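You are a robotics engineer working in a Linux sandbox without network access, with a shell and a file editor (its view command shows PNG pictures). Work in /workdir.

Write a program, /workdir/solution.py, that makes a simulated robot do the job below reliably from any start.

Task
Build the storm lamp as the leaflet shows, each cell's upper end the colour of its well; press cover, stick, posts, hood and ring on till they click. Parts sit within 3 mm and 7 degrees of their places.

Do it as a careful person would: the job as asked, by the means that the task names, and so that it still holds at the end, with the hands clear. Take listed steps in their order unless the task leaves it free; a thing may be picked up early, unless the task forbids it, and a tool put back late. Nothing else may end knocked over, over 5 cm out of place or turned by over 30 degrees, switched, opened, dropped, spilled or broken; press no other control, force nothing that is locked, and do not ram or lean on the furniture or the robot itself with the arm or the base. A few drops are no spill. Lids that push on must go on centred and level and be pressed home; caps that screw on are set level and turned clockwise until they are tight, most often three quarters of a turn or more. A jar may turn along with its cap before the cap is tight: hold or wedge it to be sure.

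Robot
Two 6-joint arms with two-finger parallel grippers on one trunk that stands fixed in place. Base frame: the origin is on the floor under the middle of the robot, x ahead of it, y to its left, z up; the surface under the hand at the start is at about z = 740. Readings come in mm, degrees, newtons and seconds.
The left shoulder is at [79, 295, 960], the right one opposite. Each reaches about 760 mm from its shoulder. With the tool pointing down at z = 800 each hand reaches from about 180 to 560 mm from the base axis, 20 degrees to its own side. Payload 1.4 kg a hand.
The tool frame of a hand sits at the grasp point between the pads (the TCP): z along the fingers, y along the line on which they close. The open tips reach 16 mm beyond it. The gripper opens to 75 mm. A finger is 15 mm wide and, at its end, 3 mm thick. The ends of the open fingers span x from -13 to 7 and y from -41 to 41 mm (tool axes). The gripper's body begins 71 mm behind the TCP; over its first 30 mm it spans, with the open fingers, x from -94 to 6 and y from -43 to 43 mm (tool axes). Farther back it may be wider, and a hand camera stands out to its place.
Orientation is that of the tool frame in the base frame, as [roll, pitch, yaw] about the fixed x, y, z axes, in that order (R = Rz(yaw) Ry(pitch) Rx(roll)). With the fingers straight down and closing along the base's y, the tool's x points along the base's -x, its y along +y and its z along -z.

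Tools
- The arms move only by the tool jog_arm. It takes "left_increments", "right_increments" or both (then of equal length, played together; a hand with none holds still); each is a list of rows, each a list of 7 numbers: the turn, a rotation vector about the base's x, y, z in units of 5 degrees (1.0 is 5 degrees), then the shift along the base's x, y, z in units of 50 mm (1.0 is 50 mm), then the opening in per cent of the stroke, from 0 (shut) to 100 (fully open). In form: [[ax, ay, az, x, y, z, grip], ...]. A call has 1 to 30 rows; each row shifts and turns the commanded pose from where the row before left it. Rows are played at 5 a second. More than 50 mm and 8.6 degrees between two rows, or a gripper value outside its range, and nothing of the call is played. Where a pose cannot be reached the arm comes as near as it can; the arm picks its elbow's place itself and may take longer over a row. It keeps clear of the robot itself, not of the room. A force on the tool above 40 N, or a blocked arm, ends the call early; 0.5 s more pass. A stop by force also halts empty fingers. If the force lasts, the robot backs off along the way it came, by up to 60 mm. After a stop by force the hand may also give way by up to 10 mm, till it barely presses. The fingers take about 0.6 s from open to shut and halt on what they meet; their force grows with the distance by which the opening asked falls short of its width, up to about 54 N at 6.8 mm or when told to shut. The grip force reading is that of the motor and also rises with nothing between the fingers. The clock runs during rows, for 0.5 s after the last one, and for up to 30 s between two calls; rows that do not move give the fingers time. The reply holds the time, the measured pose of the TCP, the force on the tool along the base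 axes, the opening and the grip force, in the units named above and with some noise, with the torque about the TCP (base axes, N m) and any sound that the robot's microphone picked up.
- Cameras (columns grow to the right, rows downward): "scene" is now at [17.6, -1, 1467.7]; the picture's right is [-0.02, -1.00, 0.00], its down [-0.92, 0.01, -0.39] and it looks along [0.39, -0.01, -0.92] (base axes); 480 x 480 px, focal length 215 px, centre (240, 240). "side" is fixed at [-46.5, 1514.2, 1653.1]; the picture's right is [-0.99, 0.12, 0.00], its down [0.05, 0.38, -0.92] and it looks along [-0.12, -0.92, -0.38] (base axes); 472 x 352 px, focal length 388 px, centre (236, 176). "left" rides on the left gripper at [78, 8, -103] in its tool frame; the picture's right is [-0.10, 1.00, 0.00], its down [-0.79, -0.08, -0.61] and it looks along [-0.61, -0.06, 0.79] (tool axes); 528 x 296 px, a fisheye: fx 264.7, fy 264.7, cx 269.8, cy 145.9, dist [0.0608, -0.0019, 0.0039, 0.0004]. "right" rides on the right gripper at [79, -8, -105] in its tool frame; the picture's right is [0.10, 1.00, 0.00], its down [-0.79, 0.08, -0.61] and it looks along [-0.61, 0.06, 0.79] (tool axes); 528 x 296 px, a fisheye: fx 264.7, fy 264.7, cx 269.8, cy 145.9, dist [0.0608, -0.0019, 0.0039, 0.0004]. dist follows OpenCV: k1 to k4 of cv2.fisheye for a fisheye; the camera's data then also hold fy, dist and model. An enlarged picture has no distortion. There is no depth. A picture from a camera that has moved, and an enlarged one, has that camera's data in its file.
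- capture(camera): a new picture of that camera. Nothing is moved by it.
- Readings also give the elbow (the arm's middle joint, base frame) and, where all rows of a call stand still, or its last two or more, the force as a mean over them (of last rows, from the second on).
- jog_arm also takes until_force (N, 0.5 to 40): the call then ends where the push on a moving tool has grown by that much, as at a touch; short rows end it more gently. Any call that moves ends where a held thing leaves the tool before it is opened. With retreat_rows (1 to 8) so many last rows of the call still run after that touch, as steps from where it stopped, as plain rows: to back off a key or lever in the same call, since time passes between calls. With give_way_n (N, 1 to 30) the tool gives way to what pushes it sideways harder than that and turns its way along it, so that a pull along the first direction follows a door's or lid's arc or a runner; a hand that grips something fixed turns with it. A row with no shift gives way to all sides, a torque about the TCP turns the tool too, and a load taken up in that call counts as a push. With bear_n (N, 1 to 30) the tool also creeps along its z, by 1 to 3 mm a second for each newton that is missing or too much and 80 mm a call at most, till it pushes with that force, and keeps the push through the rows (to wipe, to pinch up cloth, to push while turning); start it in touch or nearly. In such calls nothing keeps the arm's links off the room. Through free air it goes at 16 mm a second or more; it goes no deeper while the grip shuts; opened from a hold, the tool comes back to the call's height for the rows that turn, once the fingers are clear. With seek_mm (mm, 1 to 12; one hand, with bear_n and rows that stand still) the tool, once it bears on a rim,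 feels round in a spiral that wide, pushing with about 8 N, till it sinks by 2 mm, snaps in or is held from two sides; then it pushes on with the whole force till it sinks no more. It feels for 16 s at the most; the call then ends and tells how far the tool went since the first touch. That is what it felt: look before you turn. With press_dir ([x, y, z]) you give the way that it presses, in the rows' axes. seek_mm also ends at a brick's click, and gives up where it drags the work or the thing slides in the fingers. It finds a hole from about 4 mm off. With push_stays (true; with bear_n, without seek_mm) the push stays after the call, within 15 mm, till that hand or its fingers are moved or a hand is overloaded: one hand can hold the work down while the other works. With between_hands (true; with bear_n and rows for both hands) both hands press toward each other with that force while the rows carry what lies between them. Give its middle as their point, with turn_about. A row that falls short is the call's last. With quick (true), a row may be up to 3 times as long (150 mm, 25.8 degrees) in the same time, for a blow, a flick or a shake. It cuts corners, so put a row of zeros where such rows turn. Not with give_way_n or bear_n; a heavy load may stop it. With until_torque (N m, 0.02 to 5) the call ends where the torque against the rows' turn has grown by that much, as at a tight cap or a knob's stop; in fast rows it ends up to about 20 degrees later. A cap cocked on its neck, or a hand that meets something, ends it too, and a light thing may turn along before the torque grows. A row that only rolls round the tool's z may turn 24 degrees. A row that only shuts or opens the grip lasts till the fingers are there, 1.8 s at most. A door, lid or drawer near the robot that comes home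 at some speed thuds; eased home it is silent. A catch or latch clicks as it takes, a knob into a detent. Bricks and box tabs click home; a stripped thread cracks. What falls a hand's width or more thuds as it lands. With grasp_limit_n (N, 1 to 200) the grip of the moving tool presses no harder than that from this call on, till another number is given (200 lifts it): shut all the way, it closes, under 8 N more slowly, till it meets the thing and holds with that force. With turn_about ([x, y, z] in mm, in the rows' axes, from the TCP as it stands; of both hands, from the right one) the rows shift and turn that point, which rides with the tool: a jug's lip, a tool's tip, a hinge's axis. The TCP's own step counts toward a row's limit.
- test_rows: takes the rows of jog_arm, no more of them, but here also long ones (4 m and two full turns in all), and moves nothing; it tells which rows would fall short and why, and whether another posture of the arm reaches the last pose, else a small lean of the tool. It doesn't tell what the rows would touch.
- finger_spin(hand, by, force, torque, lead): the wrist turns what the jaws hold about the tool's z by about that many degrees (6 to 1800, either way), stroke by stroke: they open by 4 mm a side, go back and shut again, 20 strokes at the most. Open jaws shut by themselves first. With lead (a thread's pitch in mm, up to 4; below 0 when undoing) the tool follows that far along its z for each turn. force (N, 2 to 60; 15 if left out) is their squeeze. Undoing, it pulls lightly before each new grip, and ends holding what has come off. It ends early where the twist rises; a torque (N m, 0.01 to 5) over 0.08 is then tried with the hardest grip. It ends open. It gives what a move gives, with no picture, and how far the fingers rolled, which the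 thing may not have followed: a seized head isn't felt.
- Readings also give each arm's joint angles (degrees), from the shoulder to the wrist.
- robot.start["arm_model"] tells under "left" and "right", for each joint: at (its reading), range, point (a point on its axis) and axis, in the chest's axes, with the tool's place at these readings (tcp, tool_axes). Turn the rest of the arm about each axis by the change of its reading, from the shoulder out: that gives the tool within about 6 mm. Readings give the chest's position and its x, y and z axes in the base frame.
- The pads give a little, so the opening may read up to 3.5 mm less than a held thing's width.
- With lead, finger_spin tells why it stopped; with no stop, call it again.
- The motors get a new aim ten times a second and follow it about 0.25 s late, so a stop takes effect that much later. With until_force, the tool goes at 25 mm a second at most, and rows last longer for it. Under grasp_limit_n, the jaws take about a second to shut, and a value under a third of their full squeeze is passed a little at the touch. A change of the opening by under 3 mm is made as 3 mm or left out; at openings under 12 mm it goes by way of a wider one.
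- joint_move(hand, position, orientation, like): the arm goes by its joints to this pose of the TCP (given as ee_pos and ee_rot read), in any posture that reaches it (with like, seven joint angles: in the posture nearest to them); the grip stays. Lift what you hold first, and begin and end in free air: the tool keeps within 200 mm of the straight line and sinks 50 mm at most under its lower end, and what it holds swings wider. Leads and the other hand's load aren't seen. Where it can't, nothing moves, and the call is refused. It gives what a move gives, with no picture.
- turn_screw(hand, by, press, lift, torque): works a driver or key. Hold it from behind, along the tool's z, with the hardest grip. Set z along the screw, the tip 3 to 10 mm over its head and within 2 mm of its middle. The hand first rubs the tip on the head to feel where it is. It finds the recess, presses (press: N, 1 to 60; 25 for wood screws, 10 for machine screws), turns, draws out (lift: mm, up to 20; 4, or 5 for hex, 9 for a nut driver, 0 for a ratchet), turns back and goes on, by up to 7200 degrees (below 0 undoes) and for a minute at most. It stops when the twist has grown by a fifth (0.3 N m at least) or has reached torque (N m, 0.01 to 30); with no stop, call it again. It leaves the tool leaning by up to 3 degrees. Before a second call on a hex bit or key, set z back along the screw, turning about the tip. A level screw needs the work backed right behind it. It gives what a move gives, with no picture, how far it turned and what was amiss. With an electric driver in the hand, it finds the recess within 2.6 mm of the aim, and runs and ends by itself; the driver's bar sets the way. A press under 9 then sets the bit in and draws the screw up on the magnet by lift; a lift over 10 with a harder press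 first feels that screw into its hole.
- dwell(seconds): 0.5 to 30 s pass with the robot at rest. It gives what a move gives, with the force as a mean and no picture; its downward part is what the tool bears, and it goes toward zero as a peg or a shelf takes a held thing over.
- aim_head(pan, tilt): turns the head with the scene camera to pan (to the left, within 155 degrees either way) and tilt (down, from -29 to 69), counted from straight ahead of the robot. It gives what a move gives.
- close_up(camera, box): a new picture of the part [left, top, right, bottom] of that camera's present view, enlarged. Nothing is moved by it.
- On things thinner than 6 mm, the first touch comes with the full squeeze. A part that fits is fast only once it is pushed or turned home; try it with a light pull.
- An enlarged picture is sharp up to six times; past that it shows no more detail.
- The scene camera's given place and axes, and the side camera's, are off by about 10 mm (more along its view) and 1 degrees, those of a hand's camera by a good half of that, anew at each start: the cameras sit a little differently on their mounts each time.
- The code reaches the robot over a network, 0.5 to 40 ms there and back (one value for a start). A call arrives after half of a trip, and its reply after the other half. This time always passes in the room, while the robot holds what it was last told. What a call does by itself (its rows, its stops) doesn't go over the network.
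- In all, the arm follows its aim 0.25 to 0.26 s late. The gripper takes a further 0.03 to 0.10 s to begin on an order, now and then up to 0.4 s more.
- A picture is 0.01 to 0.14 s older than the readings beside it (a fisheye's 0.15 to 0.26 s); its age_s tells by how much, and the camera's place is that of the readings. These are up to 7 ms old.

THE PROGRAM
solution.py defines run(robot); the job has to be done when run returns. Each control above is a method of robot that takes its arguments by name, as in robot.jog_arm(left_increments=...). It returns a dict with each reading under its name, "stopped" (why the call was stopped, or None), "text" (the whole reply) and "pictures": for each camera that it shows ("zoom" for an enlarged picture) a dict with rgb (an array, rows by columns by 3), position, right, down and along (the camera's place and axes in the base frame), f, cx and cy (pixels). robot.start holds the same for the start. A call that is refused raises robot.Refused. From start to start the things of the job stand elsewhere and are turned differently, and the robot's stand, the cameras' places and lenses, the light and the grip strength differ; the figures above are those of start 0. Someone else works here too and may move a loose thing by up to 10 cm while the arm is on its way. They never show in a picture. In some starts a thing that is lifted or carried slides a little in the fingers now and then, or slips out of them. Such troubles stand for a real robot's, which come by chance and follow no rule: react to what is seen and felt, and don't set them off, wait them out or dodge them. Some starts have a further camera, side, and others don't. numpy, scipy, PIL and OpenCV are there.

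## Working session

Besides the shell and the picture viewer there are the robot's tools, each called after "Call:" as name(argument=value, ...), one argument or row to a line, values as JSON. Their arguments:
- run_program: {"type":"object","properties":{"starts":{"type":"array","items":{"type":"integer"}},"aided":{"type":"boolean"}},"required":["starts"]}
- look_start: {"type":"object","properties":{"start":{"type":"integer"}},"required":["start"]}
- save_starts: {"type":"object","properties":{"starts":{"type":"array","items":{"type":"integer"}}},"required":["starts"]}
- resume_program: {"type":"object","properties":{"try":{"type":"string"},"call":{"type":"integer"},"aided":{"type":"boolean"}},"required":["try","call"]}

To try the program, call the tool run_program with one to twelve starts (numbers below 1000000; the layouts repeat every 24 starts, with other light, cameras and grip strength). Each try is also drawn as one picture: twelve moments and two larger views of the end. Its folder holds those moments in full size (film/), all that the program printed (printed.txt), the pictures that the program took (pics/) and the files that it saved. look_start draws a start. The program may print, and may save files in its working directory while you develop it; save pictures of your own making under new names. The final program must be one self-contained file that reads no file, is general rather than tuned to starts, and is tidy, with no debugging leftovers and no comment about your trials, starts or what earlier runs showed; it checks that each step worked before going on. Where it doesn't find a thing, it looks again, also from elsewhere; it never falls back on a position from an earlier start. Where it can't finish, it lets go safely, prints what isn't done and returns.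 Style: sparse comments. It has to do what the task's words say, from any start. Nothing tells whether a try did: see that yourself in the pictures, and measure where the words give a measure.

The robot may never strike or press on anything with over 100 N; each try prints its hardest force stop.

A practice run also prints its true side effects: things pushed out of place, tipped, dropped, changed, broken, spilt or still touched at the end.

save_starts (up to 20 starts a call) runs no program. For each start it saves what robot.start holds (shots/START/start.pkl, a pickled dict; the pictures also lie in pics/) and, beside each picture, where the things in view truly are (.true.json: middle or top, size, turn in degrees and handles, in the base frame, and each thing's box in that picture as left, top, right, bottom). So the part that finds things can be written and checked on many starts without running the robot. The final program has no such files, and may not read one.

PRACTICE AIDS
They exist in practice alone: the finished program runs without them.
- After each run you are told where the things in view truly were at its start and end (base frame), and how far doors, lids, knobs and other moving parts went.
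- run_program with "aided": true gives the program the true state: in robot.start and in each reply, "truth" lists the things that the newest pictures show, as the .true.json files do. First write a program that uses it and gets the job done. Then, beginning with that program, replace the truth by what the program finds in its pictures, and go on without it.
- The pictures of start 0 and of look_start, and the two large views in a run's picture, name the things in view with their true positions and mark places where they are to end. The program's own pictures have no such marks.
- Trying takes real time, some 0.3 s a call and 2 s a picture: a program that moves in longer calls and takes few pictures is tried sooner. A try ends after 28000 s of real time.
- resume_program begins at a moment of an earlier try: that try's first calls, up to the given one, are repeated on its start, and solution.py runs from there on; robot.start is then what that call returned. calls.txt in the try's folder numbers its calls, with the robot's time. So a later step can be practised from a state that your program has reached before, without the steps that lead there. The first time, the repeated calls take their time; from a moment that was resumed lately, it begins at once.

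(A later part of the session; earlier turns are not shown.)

View /workdir/pics/a.png

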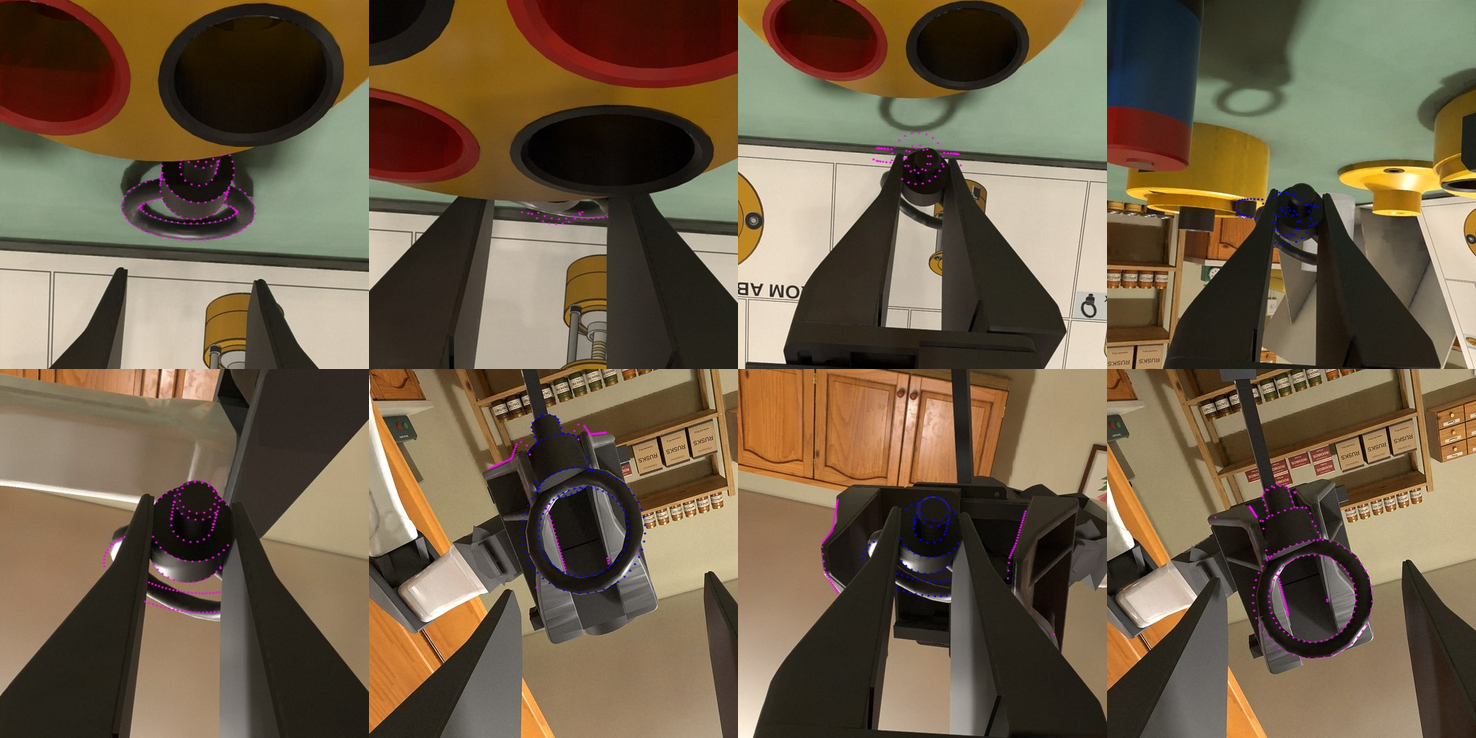

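```bash
cd /workdir && wc -l src/* && cat mk.py && cat solution.py
```

```text
   100 src/a_math.py
   127 src/b_shape.py
   131 src/c_parts.py
   206 src/d_vision.py
    85 src/e_world.py
   258 src/f_arm.py
   229 src/g_room.py
   147 src/h_eyes.py
   309 src/i_find.py
   339 src/j_job.py
   328 src/k_lamp.py
  2259 total
# builds the self-contained program
import glob,re,ast,sys
s=''.join(open(f).read() for f in sorted(glob.glob('/workdir/src/*.py')))
s=re.sub(r'    def (note|say|mind)\(self, \*\w+\):\n        pass\n\n','',s)
s=re.sub(r'(?m)^ *self\.(say|note|mark|mind)\(.*\n','',s)
s=s.replace('text = arm.drive([here]','arm.drive([here]')
ast.parse(s); assert not re.search(r'self\.(say|note|mark|mind)\(',s)
open(sys.argv[1] if len(sys.argv)>1 else '/workdir/solution.py','w').write(s); print(s.count('\n'),'lines')
import sys; sys.path.insert(0,'/workdir')
from devlib import *
def run(robot):
    if robot.start.get('truth'):
        seed=int(abs(robot.start['left_ee_pos'][0]*10+robot.start['right_ee_pos'][1]*70))
        plans=[{0:'lamp',1:'board',2:'lamp',4:'part',5:'lamp',6:'part',8:'board',10:'part',11:'lamp'},
               {0:'board',1:'lamp',3:'part',4:'lamp',5:'board',7:'part',8:'lamp',10:'lamp',11:'part'}]
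        print('plan',seed%2); shifts(plans[seed%2],seed)
    go(robot)
```

```bash
cd /workdir && cat src/a_math.py src/b_shape.py src/c_parts.py
```

```text
import contextlib
import functools
import itertools

import cv2
import numpy as np
from scipy.spatial import ConvexHull
from scipy.spatial.transform import Rotation

TABLE = 740.0
UP = np.array([0.0, 0.0, 1.0])


class Trouble(Exception):
    """A step did not work."""


class Astray(Trouble):
    """A part is not where it should be."""

    def __init__(self, part):
        super().__init__("the %s is not where it should be" % part.kind)
        self.part = part


# ---------------------------------------------------------------- poses

def turn(vector):
    return cv2.Rodrigues(np.radians(np.asarray(vector, float)))[0]


def turn_of(R):
    return np.degrees(Rotation.from_matrix(R[:3, :3]).as_rotvec())


def pose(R=None, p=None):
    T = np.eye(4)
    if R is not None:
        T[:3, :3] = R
    if p is not None:
        T[:3, 3] = p
    return T


def at(x=0, y=0, z=0, yaw=0):
    return pose(turn([0, 0, yaw]), [x, y, z])


def inv(T):
    return pose(T[:3, :3].T, -T[:3, :3].T @ T[:3, 3])


def apply(T, points):
    return np.asarray(points, float) @ T[:3, :3].T + T[:3, 3]


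def nudge(T, d):
    return T @ pose(turn(d[3:]), d[:3])


def gap(A, B):
    """The nudge that takes pose A to pose B."""
    D = inv(A) @ B
    return np.r_[D[:3, 3], turn_of(D)]


def norm(v):
    return float(np.linalg.norm(v))


def unit(v):
    return v / (np.linalg.norm(v, axis=-1, keepdims=True) + 1e-12)


def wrap(angle, period=360):
    return (angle + period / 2) % period - period / 2


def yaw_of(T):
    return np.degrees(np.arctan2(T[1, 0], T[0, 0]))


def tilt_of(T):
    return np.degrees(np.arccos(np.clip(T[2, 2], -1, 1)))


def swing(a, b):
    """The shortest rotation that takes direction a to direction b."""
    a, b = unit(np.asarray(a, float)), unit(np.asarray(b, float))
    axis = np.cross(a, b)
    return turn(unit(axis) * np.degrees(np.arctan2(norm(axis), a @ b)))


def hand_axes(yaw, lean=0):
    """Fingers down, camera looking along yaw, the tips leaning that way by lean."""
    return turn([0, 0, yaw]) @ turn([0, -lean, 0]) @ np.diag([-1.0, 1.0, -1.0])


def step(x):
    return 0.5 + 0.5 * np.tanh(x)


# ---------------------------------------------------------------- shapes

STUFF = {"-": 0, "Y": 1, "K": 2, "R": 3, "B": 4, "W": 5}


class Shape:
    """Turned solids (x, y, outline), convex blocks (colour, corners) and a hoop.

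    An outline runs r, z, colour, r, z, ...: Yellow, blacK, Red, Blue, White or
    any (-), with a dot after the colour where the next corner shows no edge.
    A plain shape shows only its silhouette.
    """

    def __init__(self, turned=(), blocks=(), hoop=None, plain=False):
        self.hoop, self.plain = hoop, plain
        cones, stuff, self.rims, self.lines, self.blocks = [], [], [], [], []
        for x, y, outline in turned:
            r, z, colours = outline[0::3], outline[1::3], outline[2::3]
            first, last = len(cones), len(cones) + len(colours) - 1
            for i, colour in enumerate(colours):
                cones.append((x, y, r[i], z[i], r[i + 1], z[i + 1]))
                stuff.append(STUFF[colour[0]])
            for i in range(len(r)):
                if r[i] > 0 and not (i and colours[i - 1].endswith(".")):
                    self.rims.append((x, y, r[i], z[i], max(first, first + i - 1), min(last, first + i)))
        self.cones = np.array(cones, float).reshape(-1, 6)
        reach = [(x + s * r, y + s * r, z) for x, y, *ends in cones
                 for r, z in (ends[:2], ends[2:]) for s in (-1, 1)]
        for colour, corners in blocks:
            corners = np.array(corners, float)
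            planes = np.unique(ConvexHull(corners).equations.round(4), axis=0)
            touch = np.abs(corners @ planes[:, :3].T + planes[:, 3]) < 0.03
            for i, j in itertools.combinations(range(len(corners)), 2):
                faces = np.flatnonzero(touch[i] & touch[j]) + len(stuff)
                if len(faces) > 1:
                    self.lines.append((corners[i], corners[j], faces[0], faces[1]))
            self.blocks.append((planes, len(stuff)))
            stuff += [STUFF[colour]] * len(planes)
            reach += list(corners)
        if hoop:
            height, radius, _ = hoop
            a = np.arange(96) * np.pi / 48
            self.beads = np.c_[radius * np.cos(a), 0 * a, height + radius * np.sin(a)]
            stuff.append(STUFF["K"])
            reach += list(self.beads)
        self.stuff = np.array(stuff + [0])
        low, high = np.min(reach, axis=0), np.max(reach, axis=0)
        self.middle, self.size = (low + high) / 2, norm(high - low) / 2
        self.radius = max(high[:2] - low[:2]) / 2

    def outline(self, eye, spacing):
        """Points on all edges and contours: place, tangent, the faces on both sides."""
        rows = []

        def add(points, tangents, a, b):
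            rows.append(np.column_stack([points, np.broadcast_to(tangents, points.shape),
                                         np.full(len(points), a), np.full(len(points), b)]))

        def line(A, B, a, b):
            n = max(1, round(norm(B - A) / spacing))
            add(A + (np.arange(n)[:, None] + 0.5) / n * (B - A), unit(B - A), a, b)

        for x, y, r, z, a, b in self.rims:
            n = max(8, int(2 * np.pi * r / spacing))
            t = (np.arange(n) + 0.5) * 2 * np.pi / n
            add(np.c_[x + r * np.cos(t), y + r * np.sin(t), np.full(n, z)],
                np.c_[-np.sin(t), np.cos(t), 0 * t], a, b)
        for face, (x, y, r0, z0, r1, z1) in enumerate(self.cones):
            if z1 - z0 < 2.5:
                continue
            k = (r0 + (r1 - r0) / (z1 - z0) * (eye[2] - z0)) / (np.hypot(eye[0] - x, eye[1] - y) + 1e-6)
            if abs(k) < 1:
                for t in np.arctan2(eye[1] - y, eye[0] - x) + np.array([1, -1]) * np.arccos(k):
                    c, s = np.cos(t), np.sin(t)
                    line(np.array([x + r0 * c, y + r0 * s, z0]), np.array([x + r1 * c, y + r1 * s, z1]), face, face)
        for A, B, a, b in self.lines:
            line(A, B, a, b)
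        if self.hoop:
            height, radius, wire = self.hoop
            beads = self.beads[::max(1, round(spacing * 48 / np.pi / radius))]
            along = unit(np.cross(beads - height * UP, [0, 1, 0]))
            for s in (-wire, wire):
                add(beads + s * unit(np.cross(along, beads - eye)), along, len(self.stuff) - 2, len(self.stuff) - 2)
        rows = np.vstack(rows)
        return rows[:, :3], rows[:, 3:6], rows[:, 6:].astype(int)

    def cast(self, eye, rays):
        """Depth and face of the first hit of each ray."""
        depth, face = np.full(len(rays), np.inf), np.full(len(rays), -1)
        near = np.linalg.norm(np.cross(rays, self.middle - eye), axis=1) < self.size + 4
        if not near.any():
            return depth, face
        rays = rays[near]
        hits = np.full((len(rays), len(self.stuff)), np.inf)
        dx, dy, dz = rays[:, :1], rays[:, 1:2], rays[:, 2:]
        x, y, r0, z0, r1, z1 = self.cones.T
        x, y, z = eye[0] - x, eye[1] - y, eye[2] - z0
        flat = z1 == z0
        height = np.where(flat, 1, z1 - z0)
        slope = (r1 - r0) / height
        with np.errstate(all="ignore"):
            t = -z / dz
            r = np.hypot(x + t * dx, y + t * dy)
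            first = np.where(flat & (t > 0) & (r >= np.minimum(r0, r1)) & (r <= np.maximum(r0, r1)), t, np.inf)
            r = r0 + slope * z
            a, b = dx * dx + dy * dy - (slope * dz) ** 2, x * dx + y * dy - r * slope * dz
            root = np.sqrt(b * b - a * (x * x + y * y - r * r))
            for t in ((root - b) / a, (-root - b) / a):
                s = (z + t * dz) / height
                first = np.where(~flat & (t > 0) & (s >= 0) & (s <= 1) & (t < first), t, first)
            hits[:, :len(self.cones)] = first
            for planes, start in self.blocks:
                rate = rays @ planes[:, :3].T + 1e-12
                t = -(planes[:, :3] @ eye + planes[:, 3]) / rate
                enter = np.where(rate < 0, t, -np.inf)
                t_in = enter.max(1)
                ok = np.flatnonzero((t_in < np.where(rate > 0, t, np.inf).min(1)) & (t_in > 0))
                hits[ok, start + enter.argmax(1)[ok]] = t_in[ok]
            if self.hoop:
                b = rays @ (self.beads - eye).T
                inside = b * b - ((self.beads - eye) ** 2).sum(1) + self.hoop[2] ** 2
                hits[:, -2] = np.where(inside > 0, b - np.sqrt(inside), np.inf).min(1)
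        depth[near] = hits.min(1)
        face[near] = np.where(np.isfinite(depth[near]), hits.argmin(1), -1)
        return depth, face


# ---------------------------------------------------------------- the parts (mm, z from the foot)

POST_X, WELL_XY, HOOP = 39.5, 18.5, 42.5
WELLS = [(WELL_XY, WELL_XY), (-WELL_XY, WELL_XY), (-WELL_XY, -WELL_XY), (WELL_XY, -WELL_XY)]
# The board's holes: x, y, radius and the height of the floor.
HOLES = ([(x, y, 14, 5) for x in (-100, -35) for y in (-40, 40)]
         + [(35, -40, 5.5, 9), (35, 40, 5.5, 9), (100, -40, 5.5, 9), (100, 40, 8.5, 6)])


def box(xs, ys, zs):
    return list(itertools.product(xs, ys, zs))


KEY = "K", box((-7.5, 7.5), (-43, -47.5), (12, 30)) + box((-4, 4), (-43, -47.5), (34,))
ARROW = "K", [(x, y, z) for x, y in ((0, -44), (6, -34), (-6, -34)) for z in (39, 40.1)]


def base_shape(colours):
    body = (0, 0, "Y", 46, 0, "Y", 46, 25.6, "Y", 42.8, 25.6, "Y", 42.8, 32.1, "Y", 41.4, 33.7, "Y", 0, 33.7)
    rims = [(x, y, (16, 33.75, colour, 13.6, 33.75, "-", 0, 33.75)) for (x, y), colour in zip(WELLS, colours)]
    return Shape([(0, 0, body)] + rims, [KEY])


def cell_shape(top):
    foot, low, high, dot = ("K", 9, 39, 3.6) if top == "R" else ("R", 11, 41, 6.1)
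    return Shape([(0, 0, (0, 0, foot, 12, 0, foot, 13, 1, foot, 13, low, "B", 13, high, top,
                          13, 49, top, 12, 50, top, dot, 50, "W", 0, 50))])


def cover_shape():
    body = (0, 0, "Y", 46, 0, "Y", 46, 39, "Y", 45, 40, "Y", 32.6, 40, "Y", 32.6, 47, "Y", 30.8, 47, "Y", 29.6, 46,
            "Y", 29.6, 40, "Y", 11.9, 40, "K", 11.9, 60, "K", 6.6, 60, "K", 5.1, 58.5, "K.", 5.1, 45)
    socket = (6.4, 40, "K", 6.4, 50, "K", 4.5, 50, "K", 3.4, 48.8, "K.", 3.4, 40)
    return Shape([(0, 0, body), (POST_X, 0, socket), (-POST_X, 0, socket)], [ARROW])


def stick_shape():
    bands = [v for i in range(4) for v in ("-", 8, 30 + 9 * i, "Y", 8, 34.2 + 9 * i)]
    return Shape([(0, 0, (0, 0, "-", 4, 0, "-", 5, 1, "-", 5, 12, "-", 8, 12, *bands, "-", 8, 68, "W", 6, 70, "W", 0, 70))])


def hood_shape():
    body = (0, 0, "Y", 48, 0, "Y", 48, 5, "Y", 47, 6, "Y", 31, 6, "Y", 19, 16.2, "Y", 19, 32, "Y",
            6.6, 32, "Y", 5.1, 30.5, "-.", 5.1, 20)
    eye = (7.45, 6.05, "K", 3.4, 6.05, "-", 0, 6.05)
    return Shape([(0, 0, body), (POST_X, 0, eye), (-POST_X, 0, eye)])


def board_shape():
    holes = [(x, y, (r, 18.05, "-", 0, 18.05)) for x, y, r, _ in HOLES]
    return Shape(holes, [("Y", box((-130, 130), (-70, 70), (0, 18)))])


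@functools.lru_cache
def hand_shape(width, whole):
    """The fingers in the tool's frame; whole, also the rest of the gripper."""
    cuts = ((14, 7, -4.7, 3), (-5, 4.5, -24.4, 7.3), (-42, 6, -55.4, 20.5), (-58, 6, -90, 25))[:4 if whole else 3]
    half = width / 2 - 0.4
    blocks = [("K", [corner for z, near, far, thick in pair
                     for corner in box((near, far), (s * (half + (16 - z) / 20), s * (half + thick)), (z,))])
              for s in (1, -1) for pair in zip(cuts, cuts[1:])]
    if whole:
        return Shape([(-44, 0, (0, -200, "K", 30, -200, "K", 30, -101))],
                     blocks + [("K", box((-94, 6), (-45, 45), (-101, -66)))])
    shape = Shape([], blocks, plain=True)
    shape.lines = [line for line in shape.lines if line[0][2] != line[1][2] or line[0][2] > 0]
    return shape


SHAPES = {
    "robot": Shape([], [("-", box((-250, 153), (-400, 400), (830, 895)))]),
    "board": board_shape(),
    "base": base_shape("RKRK"),
    "cover": cover_shape(),
    "hood": hood_shape(),
    "stick": stick_shape(),
    "red cell": cell_shape("R"),
    "black cell": cell_shape("K"),
    "reflector": Shape([(0, 0, (0, 0, "-", 24.5, 0, "-", 25.4, 3, "-", 15.9, 14, "-", 15.9, 26, "-",
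                                12.5, 26, "-.", 12.5, 0))]),
    "globe": Shape([(0, 0, (26.5, 1, "-", 28.9, 1, "-", 28.9, 88.6, "W", 26.5, 88.6, "-.", 26.5, 1))]),
    "post": Shape([(0, 0, (0, 0, "-", 3.3, 0, "-", 3.3, 9, "-", 5, 9, "-", 5, 89, "-", 3.3, 89, "-",
                           3.3, 97, "-", 2.3, 98, "W", 0, 98))]),
    "ring": Shape([(0, 0, (0, 0, "K", 4, 0, "K", 5, 1, "K", 5, 11.8, "K", 10, 11.8, "K", 10, 24.1, "K", 0, 24.1))],
                  hoop=(HOOP, 18.85, 2.9)),
}

CELLS = ("red cell", "black cell")
COUNTS = {"board": 1, "base": 1, "cover": 1, "hood": 1, "globe": 1, "reflector": 1, "ring": 1, "red cell": 2, "black cell": 2}
MARKS = {"base": (Shape([], [KEY]), 90), "cover": (Shape([], [ARROW]), 180)}

# Parts on their side: the tilt, the height of the middle, the width at the grip and its place along the part.
SIDES = {"red cell": (90, 13, 26, 13), "black cell": (90, 13, 26, 13), "stick": (90, 8, 16, 26), "post": (90, 5, 10, 47),
         "globe": (90, 28.5, 57, 30), "ring": (100.6, 8.6, 20, 17.5)}
LYING = {kind: pose(turn([tilt, 0, 0]), height * UP) @ pose(p=-SHAPES[kind].middle) for kind, (tilt, height, *_) in SIDES.items()}

# Rough bulk for keeping clear: x, y, half length, half width, radius, from z, to z.
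BULK = {
    "board": [(0, 0, 129, 69, 1, 0, 18)],
    "base": [(0, 0, 0, 0, 46, 0, 33.4)],
    "cover": [(0, 0, 0, 0, 46, 0, 40), (0, 0, 0, 0, 12, 40, 60), (0, 0, 0, 0, 32.6, 40, 42),
              (POST_X, 0, 0, 0, 6.5, 40, 50), (-POST_X, 0, 0, 0, 6.5, 40, 50)],
    "hood": [(0, 0, 0, 0, 48, 0, 6), (0, 0, 0, 0, 19, 6, 32)],
    "stick": [(0, 0, 0, 0, 8, 0, 70)],
    "red cell": [(0, 0, 0, 0, 13, 0, 50)],
    "black cell": [(0, 0, 0, 0, 13, 0, 50)],
    "reflector": [(0, 0, 0, 0, 25, 0, 8), (0, 0, 0, 0, 16, 8, 26)],
    "globe": [(0, 0, 0, 0, 28.5, 0, 89)],
    "post": [(0, 0, 0, 0, 5, 0, 98)],
    "ring": [(0, 0, 0, 0, 10, 0, 24), (0, 0, 19, 0, 3, 24, 64.5)],
}

# Width at the grip, height of the fingertips on the part, squeeze (N).
GRIPS = {"cover": (24, 44, 200), "hood": (38, 18, 200), "stick": (16, 50, 200),
         "red cell": (26, 35, 200), "black cell": (26, 35, 200), "reflector": (31.5, 16, 20), "globe": (57, 72, 20),
         "post": (10, 80, 200), "ring": (44, 35, 200)}

# What takes each part and the height of its seat on that. Then heights over the seat: where
# the part enters, where it comes to rest unpressed, and from where it comes straight down.
SEATS = {"red cell": ("base", 6, 27.7, 0, 45), "black cell": ("base", 6, 27.7, 0, 45), "cover": ("base", 25.7, 8, 2.5, 46),
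         "stick": ("cover", 49, 11, 7.5, 28), "reflector": ("cover", 40, 20, 0, 94), "globe": ("cover", 40.5, 6.5, 0, 95),
         "post": ("cover", 41, 9, 4, 28), "hood": ("cover", 130.3, 8.7, 4.5, 24), "ring": ("hood", 20, 12, 8, 28)}
CLICKS = ("cover", "stick", "post", "hood", "ring")
TOPPLES = ("stick", "post", "ring")
KEYED = ("base", "cover", "hood", "ring")


def lies(kind, T):
    return kind in SIDES and tilt_of(T) > 55
```

```bash
cd /workdir && cat src/d_vision.py src/e_world.py
```

```text
# ---------------------------------------------------------------- pictures

class Picture:
    """A picture with its lens. Poses here are in the camera's frame."""

    def __init__(self, data):
        self.rgb, self.f, self.dist = data["rgb"], data["f"], data.get("dist")
        self.centre = np.array([data["cx"], data["cy"]]) - 0.5
        self.limit = np.array(self.rgb.shape[1::-1]) - 1
        axes = np.array([data["right"], data["down"], data["along"]]).T
        self.read = pose(Rotation.from_matrix(axes).as_matrix(), data["position"])
        smooth = cv2.GaussianBlur(self.rgb.astype(np.float32), (0, 0), 0.7)
        r, g, b = cv2.split(smooth)
        top = smooth.max(2)
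        v = top + 15
        green = cv2.GaussianBlur((g - (r + b) / 2) / v, (0, 0), 0.7)
        self.tone = np.dstack([16 * np.sqrt(smooth + 8), 150 * green])
        red = step(((r - g) / v - 0.2) / 0.1) * step((0.16 - (g - b) / v) / 0.08)
        yellow = step((r - 0.92 * g) / v / 0.07) * step(((g - b) / v - 0.17) / 0.15)
        black = step((0.3 - (top - smooth.min(2)) / v) / 0.12) * step((140 - top) / 70) * step((0.06 - green) / 0.045)
        blue = step(((b - r) / v - 0.12) / 0.12)
        white = step((smooth.min(2) - 150) / 70)
        self.kinds = np.dstack([0 * r, yellow, black, red, blue, white])
        self.maps = {}

    def pixel(self, P):
        if self.dist is None:
            return self.centre + self.f * P[..., :2] / np.maximum(P[..., 2:], 1e-3)
        r = np.hypot(P[..., 0], P[..., 1]) + 1e-9
        t = np.arctan2(r, P[..., 2])
        return self.centre + (self.f * t * np.polyval([*self.dist[::-1], 1], t * t) / r)[..., None] * P[..., :2]

    def ray(self, u):
        d = (np.asarray(u, float) - self.centre) / self.f
        if self.dist is None:
            return unit(np.concatenate([d, np.ones_like(d[..., :1])], -1))
        r = np.linalg.norm(d, axis=-1, keepdims=True) + 1e-9
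        t = r
        for _ in range(6):
            t = r / np.polyval([*self.dist[::-1], 1], t * t)
        return np.concatenate([d / r * np.sin(t), np.cos(t)], -1)

    def shows(self, u, margin=2):
        return ((u >= margin) & (u <= self.limit - margin)).all(-1)

    def edge_map(self, direction, one, other):
        """At half size: how well each place suits an edge from one colour to another."""
        if not self.maps:
            half = cv2.resize(self.tone, None, fx=0.5, fy=0.5, interpolation=cv2.INTER_AREA)
            self.maps["slopes"] = cv2.Sobel(half, -1, 1, 0) / 8, cv2.Sobel(half, -1, 0, 1) / 8
            self.maps["kinds"] = self.kinds[::2, ::2]
        key = direction, one, other
        if key not in self.maps:
            c, s = np.float32(np.cos(direction * np.pi / 8)), np.float32(np.sin(direction * np.pi / 8))
            if direction % 8 not in self.maps:
                gx, gy = self.maps["slopes"]
                g = np.linalg.norm(gx * c + gy * s, axis=2) - np.linalg.norm(gy * c - gx * s, axis=2)
                g = np.maximum(g - 0.3, 0)
                self.maps[direction % 8] = g / (g + 4)
            shift = round(1.6 * s), round(1.6 * c)
            sides = [np.roll(self.maps["kinds"][..., k], (sign * shift[0], sign * shift[1]), (0, 1))
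                     for sign in (1, -1) for k in (one, other)]
            self.maps[key] = cv2.GaussianBlur(self.maps[direction % 8] * suits(*sides, one == other, one == 0), (0, 0), 0.9)
        return self.maps[key]


def suits(a_before, b_before, a_after, b_after, same, unknown):
    """How well the colours on both sides agree with an edge from a to b."""
    crease = np.where(unknown, 0.6, 0.2 + 0.45 * np.minimum(a_before, a_after))
    border = 0.1 + 0.9 * step(3 * (a_before - b_before - a_after + b_after) - 0.1)
    return np.where(same, crease, border).astype(np.float32)


class Edges:
    """The edges of a shape that a picture should show when the shape is at T."""

    def __init__(self, pic, shape, T, others=(), spacing=6):
        eye = inv(T)[:3, 3]
        mm = norm(shape.middle - eye) / pic.f
        P, along, faces = shape.outline(eye, spacing * mm)
        u = pic.pixel(apply(T, P))
        ok = pic.shows(u) & (apply(T, P)[:, 2] > 20)
        self.share = ok.mean()
        P, along, faces, u = P[ok], along[ok], faces[ok], u[ok]
        side = unit(np.cross(P - eye, along)) * min(0.3, mm)
        rays = unit(np.vstack([P - side, P + side]) - eye)
        depth, face = shape.cast(eye, rays)
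        stuff = shape.stuff[face]
        free = face[:len(P)] != face[len(P):]
        for other, S in others:
            D = inv(S) @ T
            d, f = other.cast(apply(D, eye), rays @ D[:3, :3].T)
            front = d < depth - 0.2
            depth[front], face[front], stuff[front] = d[front], -2, other.stuff[f[front]]
        depth, face, stuff = depth.reshape(2, -1), face.reshape(2, -1), stuff.reshape(2, -1)
        own = (face == faces[:, 0]) | (face == faces[:, 1])
        ok = own.any(0) & (face[0] != face[1]) & (own | (depth > np.linalg.norm(P - eye, axis=1) - 2)).all(0)
        if shape.plain:
            ok &= np.isinf(depth).any(0) | (face == -2).any(0)
        self.share *= ok.sum() / max(1, free.sum())
        self.T, self.P, self.u, self.stuff, self.mm = T, P[ok], u[ok], stuff[:, ok], mm
        self.contour = (own[0].astype(int) - own[1])[ok]
        t = unit(pic.pixel(apply(T, self.P + 0.1 * along[ok])) - self.u)
        n = np.c_[-t[:, 1], t[:, 0]]
        self.n = n * np.sign(((pic.pixel(apply(T, self.P + side[ok])) - self.u) * n).sum(1))[:, None]
        self.pic = pic

    def rates(self):
        """Pixels across each edge for each of the six nudges."""
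        moved = [self.pic.pixel(apply(nudge(self.T, 0.01 * e), self.P)) for e in np.eye(6)]
        return np.stack([((u - self.u) * self.n).sum(1) * 100 for u in moved], 1)

    def across(self, image, offsets, aside=0):
        q = self.u + aside * self.n[:, ::-1] * [1, -1]
        q = (q[:, None] + offsets[None, :, None] * self.n[:, None]).astype(np.float32)
        return cv2.remap(image, q[..., 0], q[..., 1], cv2.INTER_LINEAR, borderMode=cv2.BORDER_REPLICATE)

    def steps(self, reach, most):
        """The clearest steps of colour across each edge: offset in pixels and worth."""
        s = np.arange(-reach - 3, reach + 3.01, 0.5)
        tone = sum(self.across(self.pic.tone, s, aside) for aside in (-1.5, 0, 1.5)) / 3
        g = np.linalg.norm(tone[:, 2:] - tone[:, :-2], axis=2)
        before, mid, after = g[:, 4:-6], g[:, 5:-5], g[:, 6:-4]
        offset = s[6:-6] + 0.25 * (before - after) / np.minimum(before + after - 2 * mid, -1e-6)
        kinds, rows = self.across(self.pic.kinds, s), np.arange(len(self.u))
        a, b = kinds[rows, :, self.stuff[0]], kinds[rows, :, self.stuff[1]]
        worth = suits(a[:, 1:-11], b[:, 1:-11], a[:, 11:-1], b[:, 11:-1],
                      (self.stuff[0] == self.stuff[1])[:, None], (self.stuff[0] == 0)[:, None])
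        sharp = np.maximum(mid - np.minimum(g[:, :-10], g[:, 10:]) - 0.8, 0)
        worth = worth * ((mid > before) & (mid >= after)) * sharp / (sharp + 4)
        best = np.argsort(-worth, axis=1)[:, :most]
        worth = np.take_along_axis(worth, best, 1)
        return np.where(worth > 0, np.take_along_axis(offset, best, 1), 99), worth

    def slide(self, reach):
        """The score of the edges at each shift, in steps of two pixels."""
        n = int(reach / 2) + 1
        total = np.zeros((2 * n + 1, 2 * n + 1), np.float32)
        bins = np.round(np.arctan2(self.n[:, 1], self.n[:, 0]) * 8 / np.pi).astype(int) % 16
        for (x, y), direction, one, other in zip(np.round((self.u - 0.5) / 2).astype(int), bins, *self.stuff):
            x0, y0 = max(0, x - n), max(0, y - n)
            part = self.pic.edge_map(direction, one, other)[y0:y + n + 1, x0:x + n + 1]
            total[y0 - y + n:, x0 - x + n:][:part.shape[0], :part.shape[1]] += part
        return total / max(len(self.u), 12)


class Sight:
    """A fitted pose, how well it agrees with the picture, and its information matrix."""

    def __init__(self, T, score=0.0, info=None, count=0):
        self.T, self.score, self.count = T, score, count
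        self.info = np.zeros((6, 6)) if info is None else info


def settle(edges, prior, spread, starts):
    """Robust linear fit of the edges from many starts; prior is (nudge, information)."""
    J = edges.rates()
    centre, stiff = prior
    offset, worth = edges.steps(int(np.clip(3 * spread + 2, 3, 30)), 6 if spread > 2 else 3)
    tries = np.random.default_rng(0).multivariate_normal(np.zeros(6), np.linalg.inv(stiff), starts)
    tries *= np.minimum(1, 1.5 * spread / (np.sqrt(((tries @ J.T) ** 2).mean(1)) + 1e-9))[:, None]
    tries[0] = 0
    JJ = (J[:, :, None] * J[:, None, :]).reshape(len(J), 36)
    for width in np.geomspace(max(0.9, spread / 2), 0.8, 9):
        pull = worth * np.exp(-0.5 * ((offset - (tries @ J.T)[..., None]) / width) ** 2)
        pick = pull.argmax(2)
        aim, pull = offset[np.arange(len(J)), pick], pull.max(2)
        weight = pull / width ** 2 / 4
        tries = np.linalg.solve((weight @ JJ).reshape(-1, 6, 6) + stiff,
                                ((weight * aim) @ J + stiff @ centre)[..., None])[..., 0]
    merit = pull.sum(1) / 4 - 0.5 * (((tries - centre) @ stiff) * (tries - centre)).sum(1)
    best = merit.argmax()
    # Blur and glare widen or narrow a contour, so its width says little about depth.
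    G = np.c_[J, edges.contour]
    info = G.T @ (pull[best][:, None] * G) / 2 + np.diag([0] * 6 + [8])
    info = info[:6, :6] - np.outer(info[6, :6], info[6, :6]) / info[6, 6]
    return Sight(nudge(edges.T, tries[best]), pull[best].sum() / max(len(J), 12), info, len(J))


def refine(pic, shape, T, sigma, others=(), spread=4.0, start=None):
    """Fit a shape that is expected at T and lies within a few pixels of start."""
    stiff = sigma if np.ndim(sigma) == 2 else np.diag(1 / np.square(np.asarray(sigma, float)))
    sight = Sight(T if start is None else start)
    for width, starts, spacing in ((spread, 40, 8), (min(spread, 2), 16, 6), (1, 1, 5)):
        edges = Edges(pic, shape, sight.T, others, spacing)
        if len(edges.u) < 8:
            return Sight(T)
        sight = settle(edges, (gap(sight.T, T), stiff), width, starts)
    return sight


def search(pic, shape, guesses, reach, others=(), keep=1):
    """Slide each guessed pose over the picture by up to reach mm; the best few (score, pose)."""
    found = []
    for T in guesses:
        edges = Edges(pic, shape, T, others, 8)
        scores = edges.slide(reach / edges.mm)
        n, middle = len(scores) // 2, apply(T, shape.middle)
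        for _ in range(keep):
            y, x = np.unravel_index(scores.argmax(), scores.shape)
            ray = pic.ray(pic.pixel(middle) + 2 * np.array([x - n, y - n]))
            found.append((float(scores[y, x]), pose(T[:3, :3], T[:3, 3] + ray * norm(middle) - middle)))
            cv2.circle(scores, (int(x), int(y)), 4, -1, -1)
    return sorted(found, key=lambda f: -f[0])[:keep]


# ---------------------------------------------------------------- what is where

def adjoint(T):
    R = T[:3, :3]
    return np.block([[R, np.cross(np.eye(3), T[:3, 3]) @ R * np.pi / 180], [np.zeros((3, 3)), R]])


def variance(sigma):
    return np.diag(np.square(np.asarray(sigma, float)))


class Body:
    """A frame whose pose in its parent (None: the room) is known only roughly."""

    def __init__(self, world, kind, parent, T, sigma):
        self.world, self.kind, self.parent, self.T = world, kind, parent, T
        self.shape, self.rates, self.merit, self.sure = SHAPES.get(kind), np.eye(6), 0, False
        self.cols = world.add(self, sigma)

    def correct(self, d):
        self.T = nudge(self.T, d)

    def place(self, frame=None):
        T = self.T if self.parent is None else self.parent.place() @ self.T
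        return T if frame is None else inv(frame.place()) @ T

    def middle(self):
        return apply(self.place(), self.shape.middle)

    def jacobian(self, frame=None):
        J = np.zeros((6, len(self.world.P))) if self.parent is None else adjoint(inv(self.T)) @ self.parent.jacobian()
        J[:, self.cols] += self.rates
        return J if frame is None else J - adjoint(frame.place(self)) @ frame.jacobian()

    def doubt(self, frame=None):
        J = self.jacobian(frame)
        return J @ self.world.P @ J.T

    def level(self):
        """The room's axes in the middle of a part, in that part's frame."""
        return pose(self.place()[:3, :3].T, self.shape.middle)

    def loosen(self, sigma, about=np.eye(4)):
        A = adjoint(about)
        self.world.P[self.cols, self.cols] += A @ variance(sigma) @ A.T

    def put(self, parent, T, sigma, about=np.eye(4)):
        self.parent, self.T = parent, T
        self.world.P[self.cols] = self.world.P[:, self.cols] = 0
        self.loosen(sigma, about)

    def attach(self, parent, change=np.eye(4)):
        J, P = adjoint(inv(change)) @ self.jacobian(parent), self.world.P
        self.T, self.parent = self.place(parent) @ change, parent
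        P[self.cols] = J @ P
        P[:, self.cols] = P @ J.T

    def surprise(self, frame, T, info):
        d = gap(self.place(frame), T)
        return d @ np.linalg.solve(np.eye(6) + info @ self.doubt(frame), info @ d)

    def observe(self, frame, T, info):
        J, P = self.jacobian(frame), self.world.P
        gain = P @ J.T @ np.linalg.solve(np.eye(6) + info @ J @ P @ J.T, info)
        d = gain @ gap(self.place(frame), T)
        P -= gain @ J @ P
        P[:] = (P + P.T) / 2
        for body in self.world.bodies:
            body.correct(d[body.cols])


class World:
    """One Kalman filter over the parts' poses and the errors of arms and cameras."""

    def __init__(self):
        self.bodies, self.P = [], np.zeros((0, 0))

    def add(self, body, sigma):
        n = len(self.P)
        self.P = np.pad(self.P, (0, len(sigma)))
        self.P[n:, n:] = variance(sigma)
        self.bodies.append(body)
        return slice(n, len(self.P))
```

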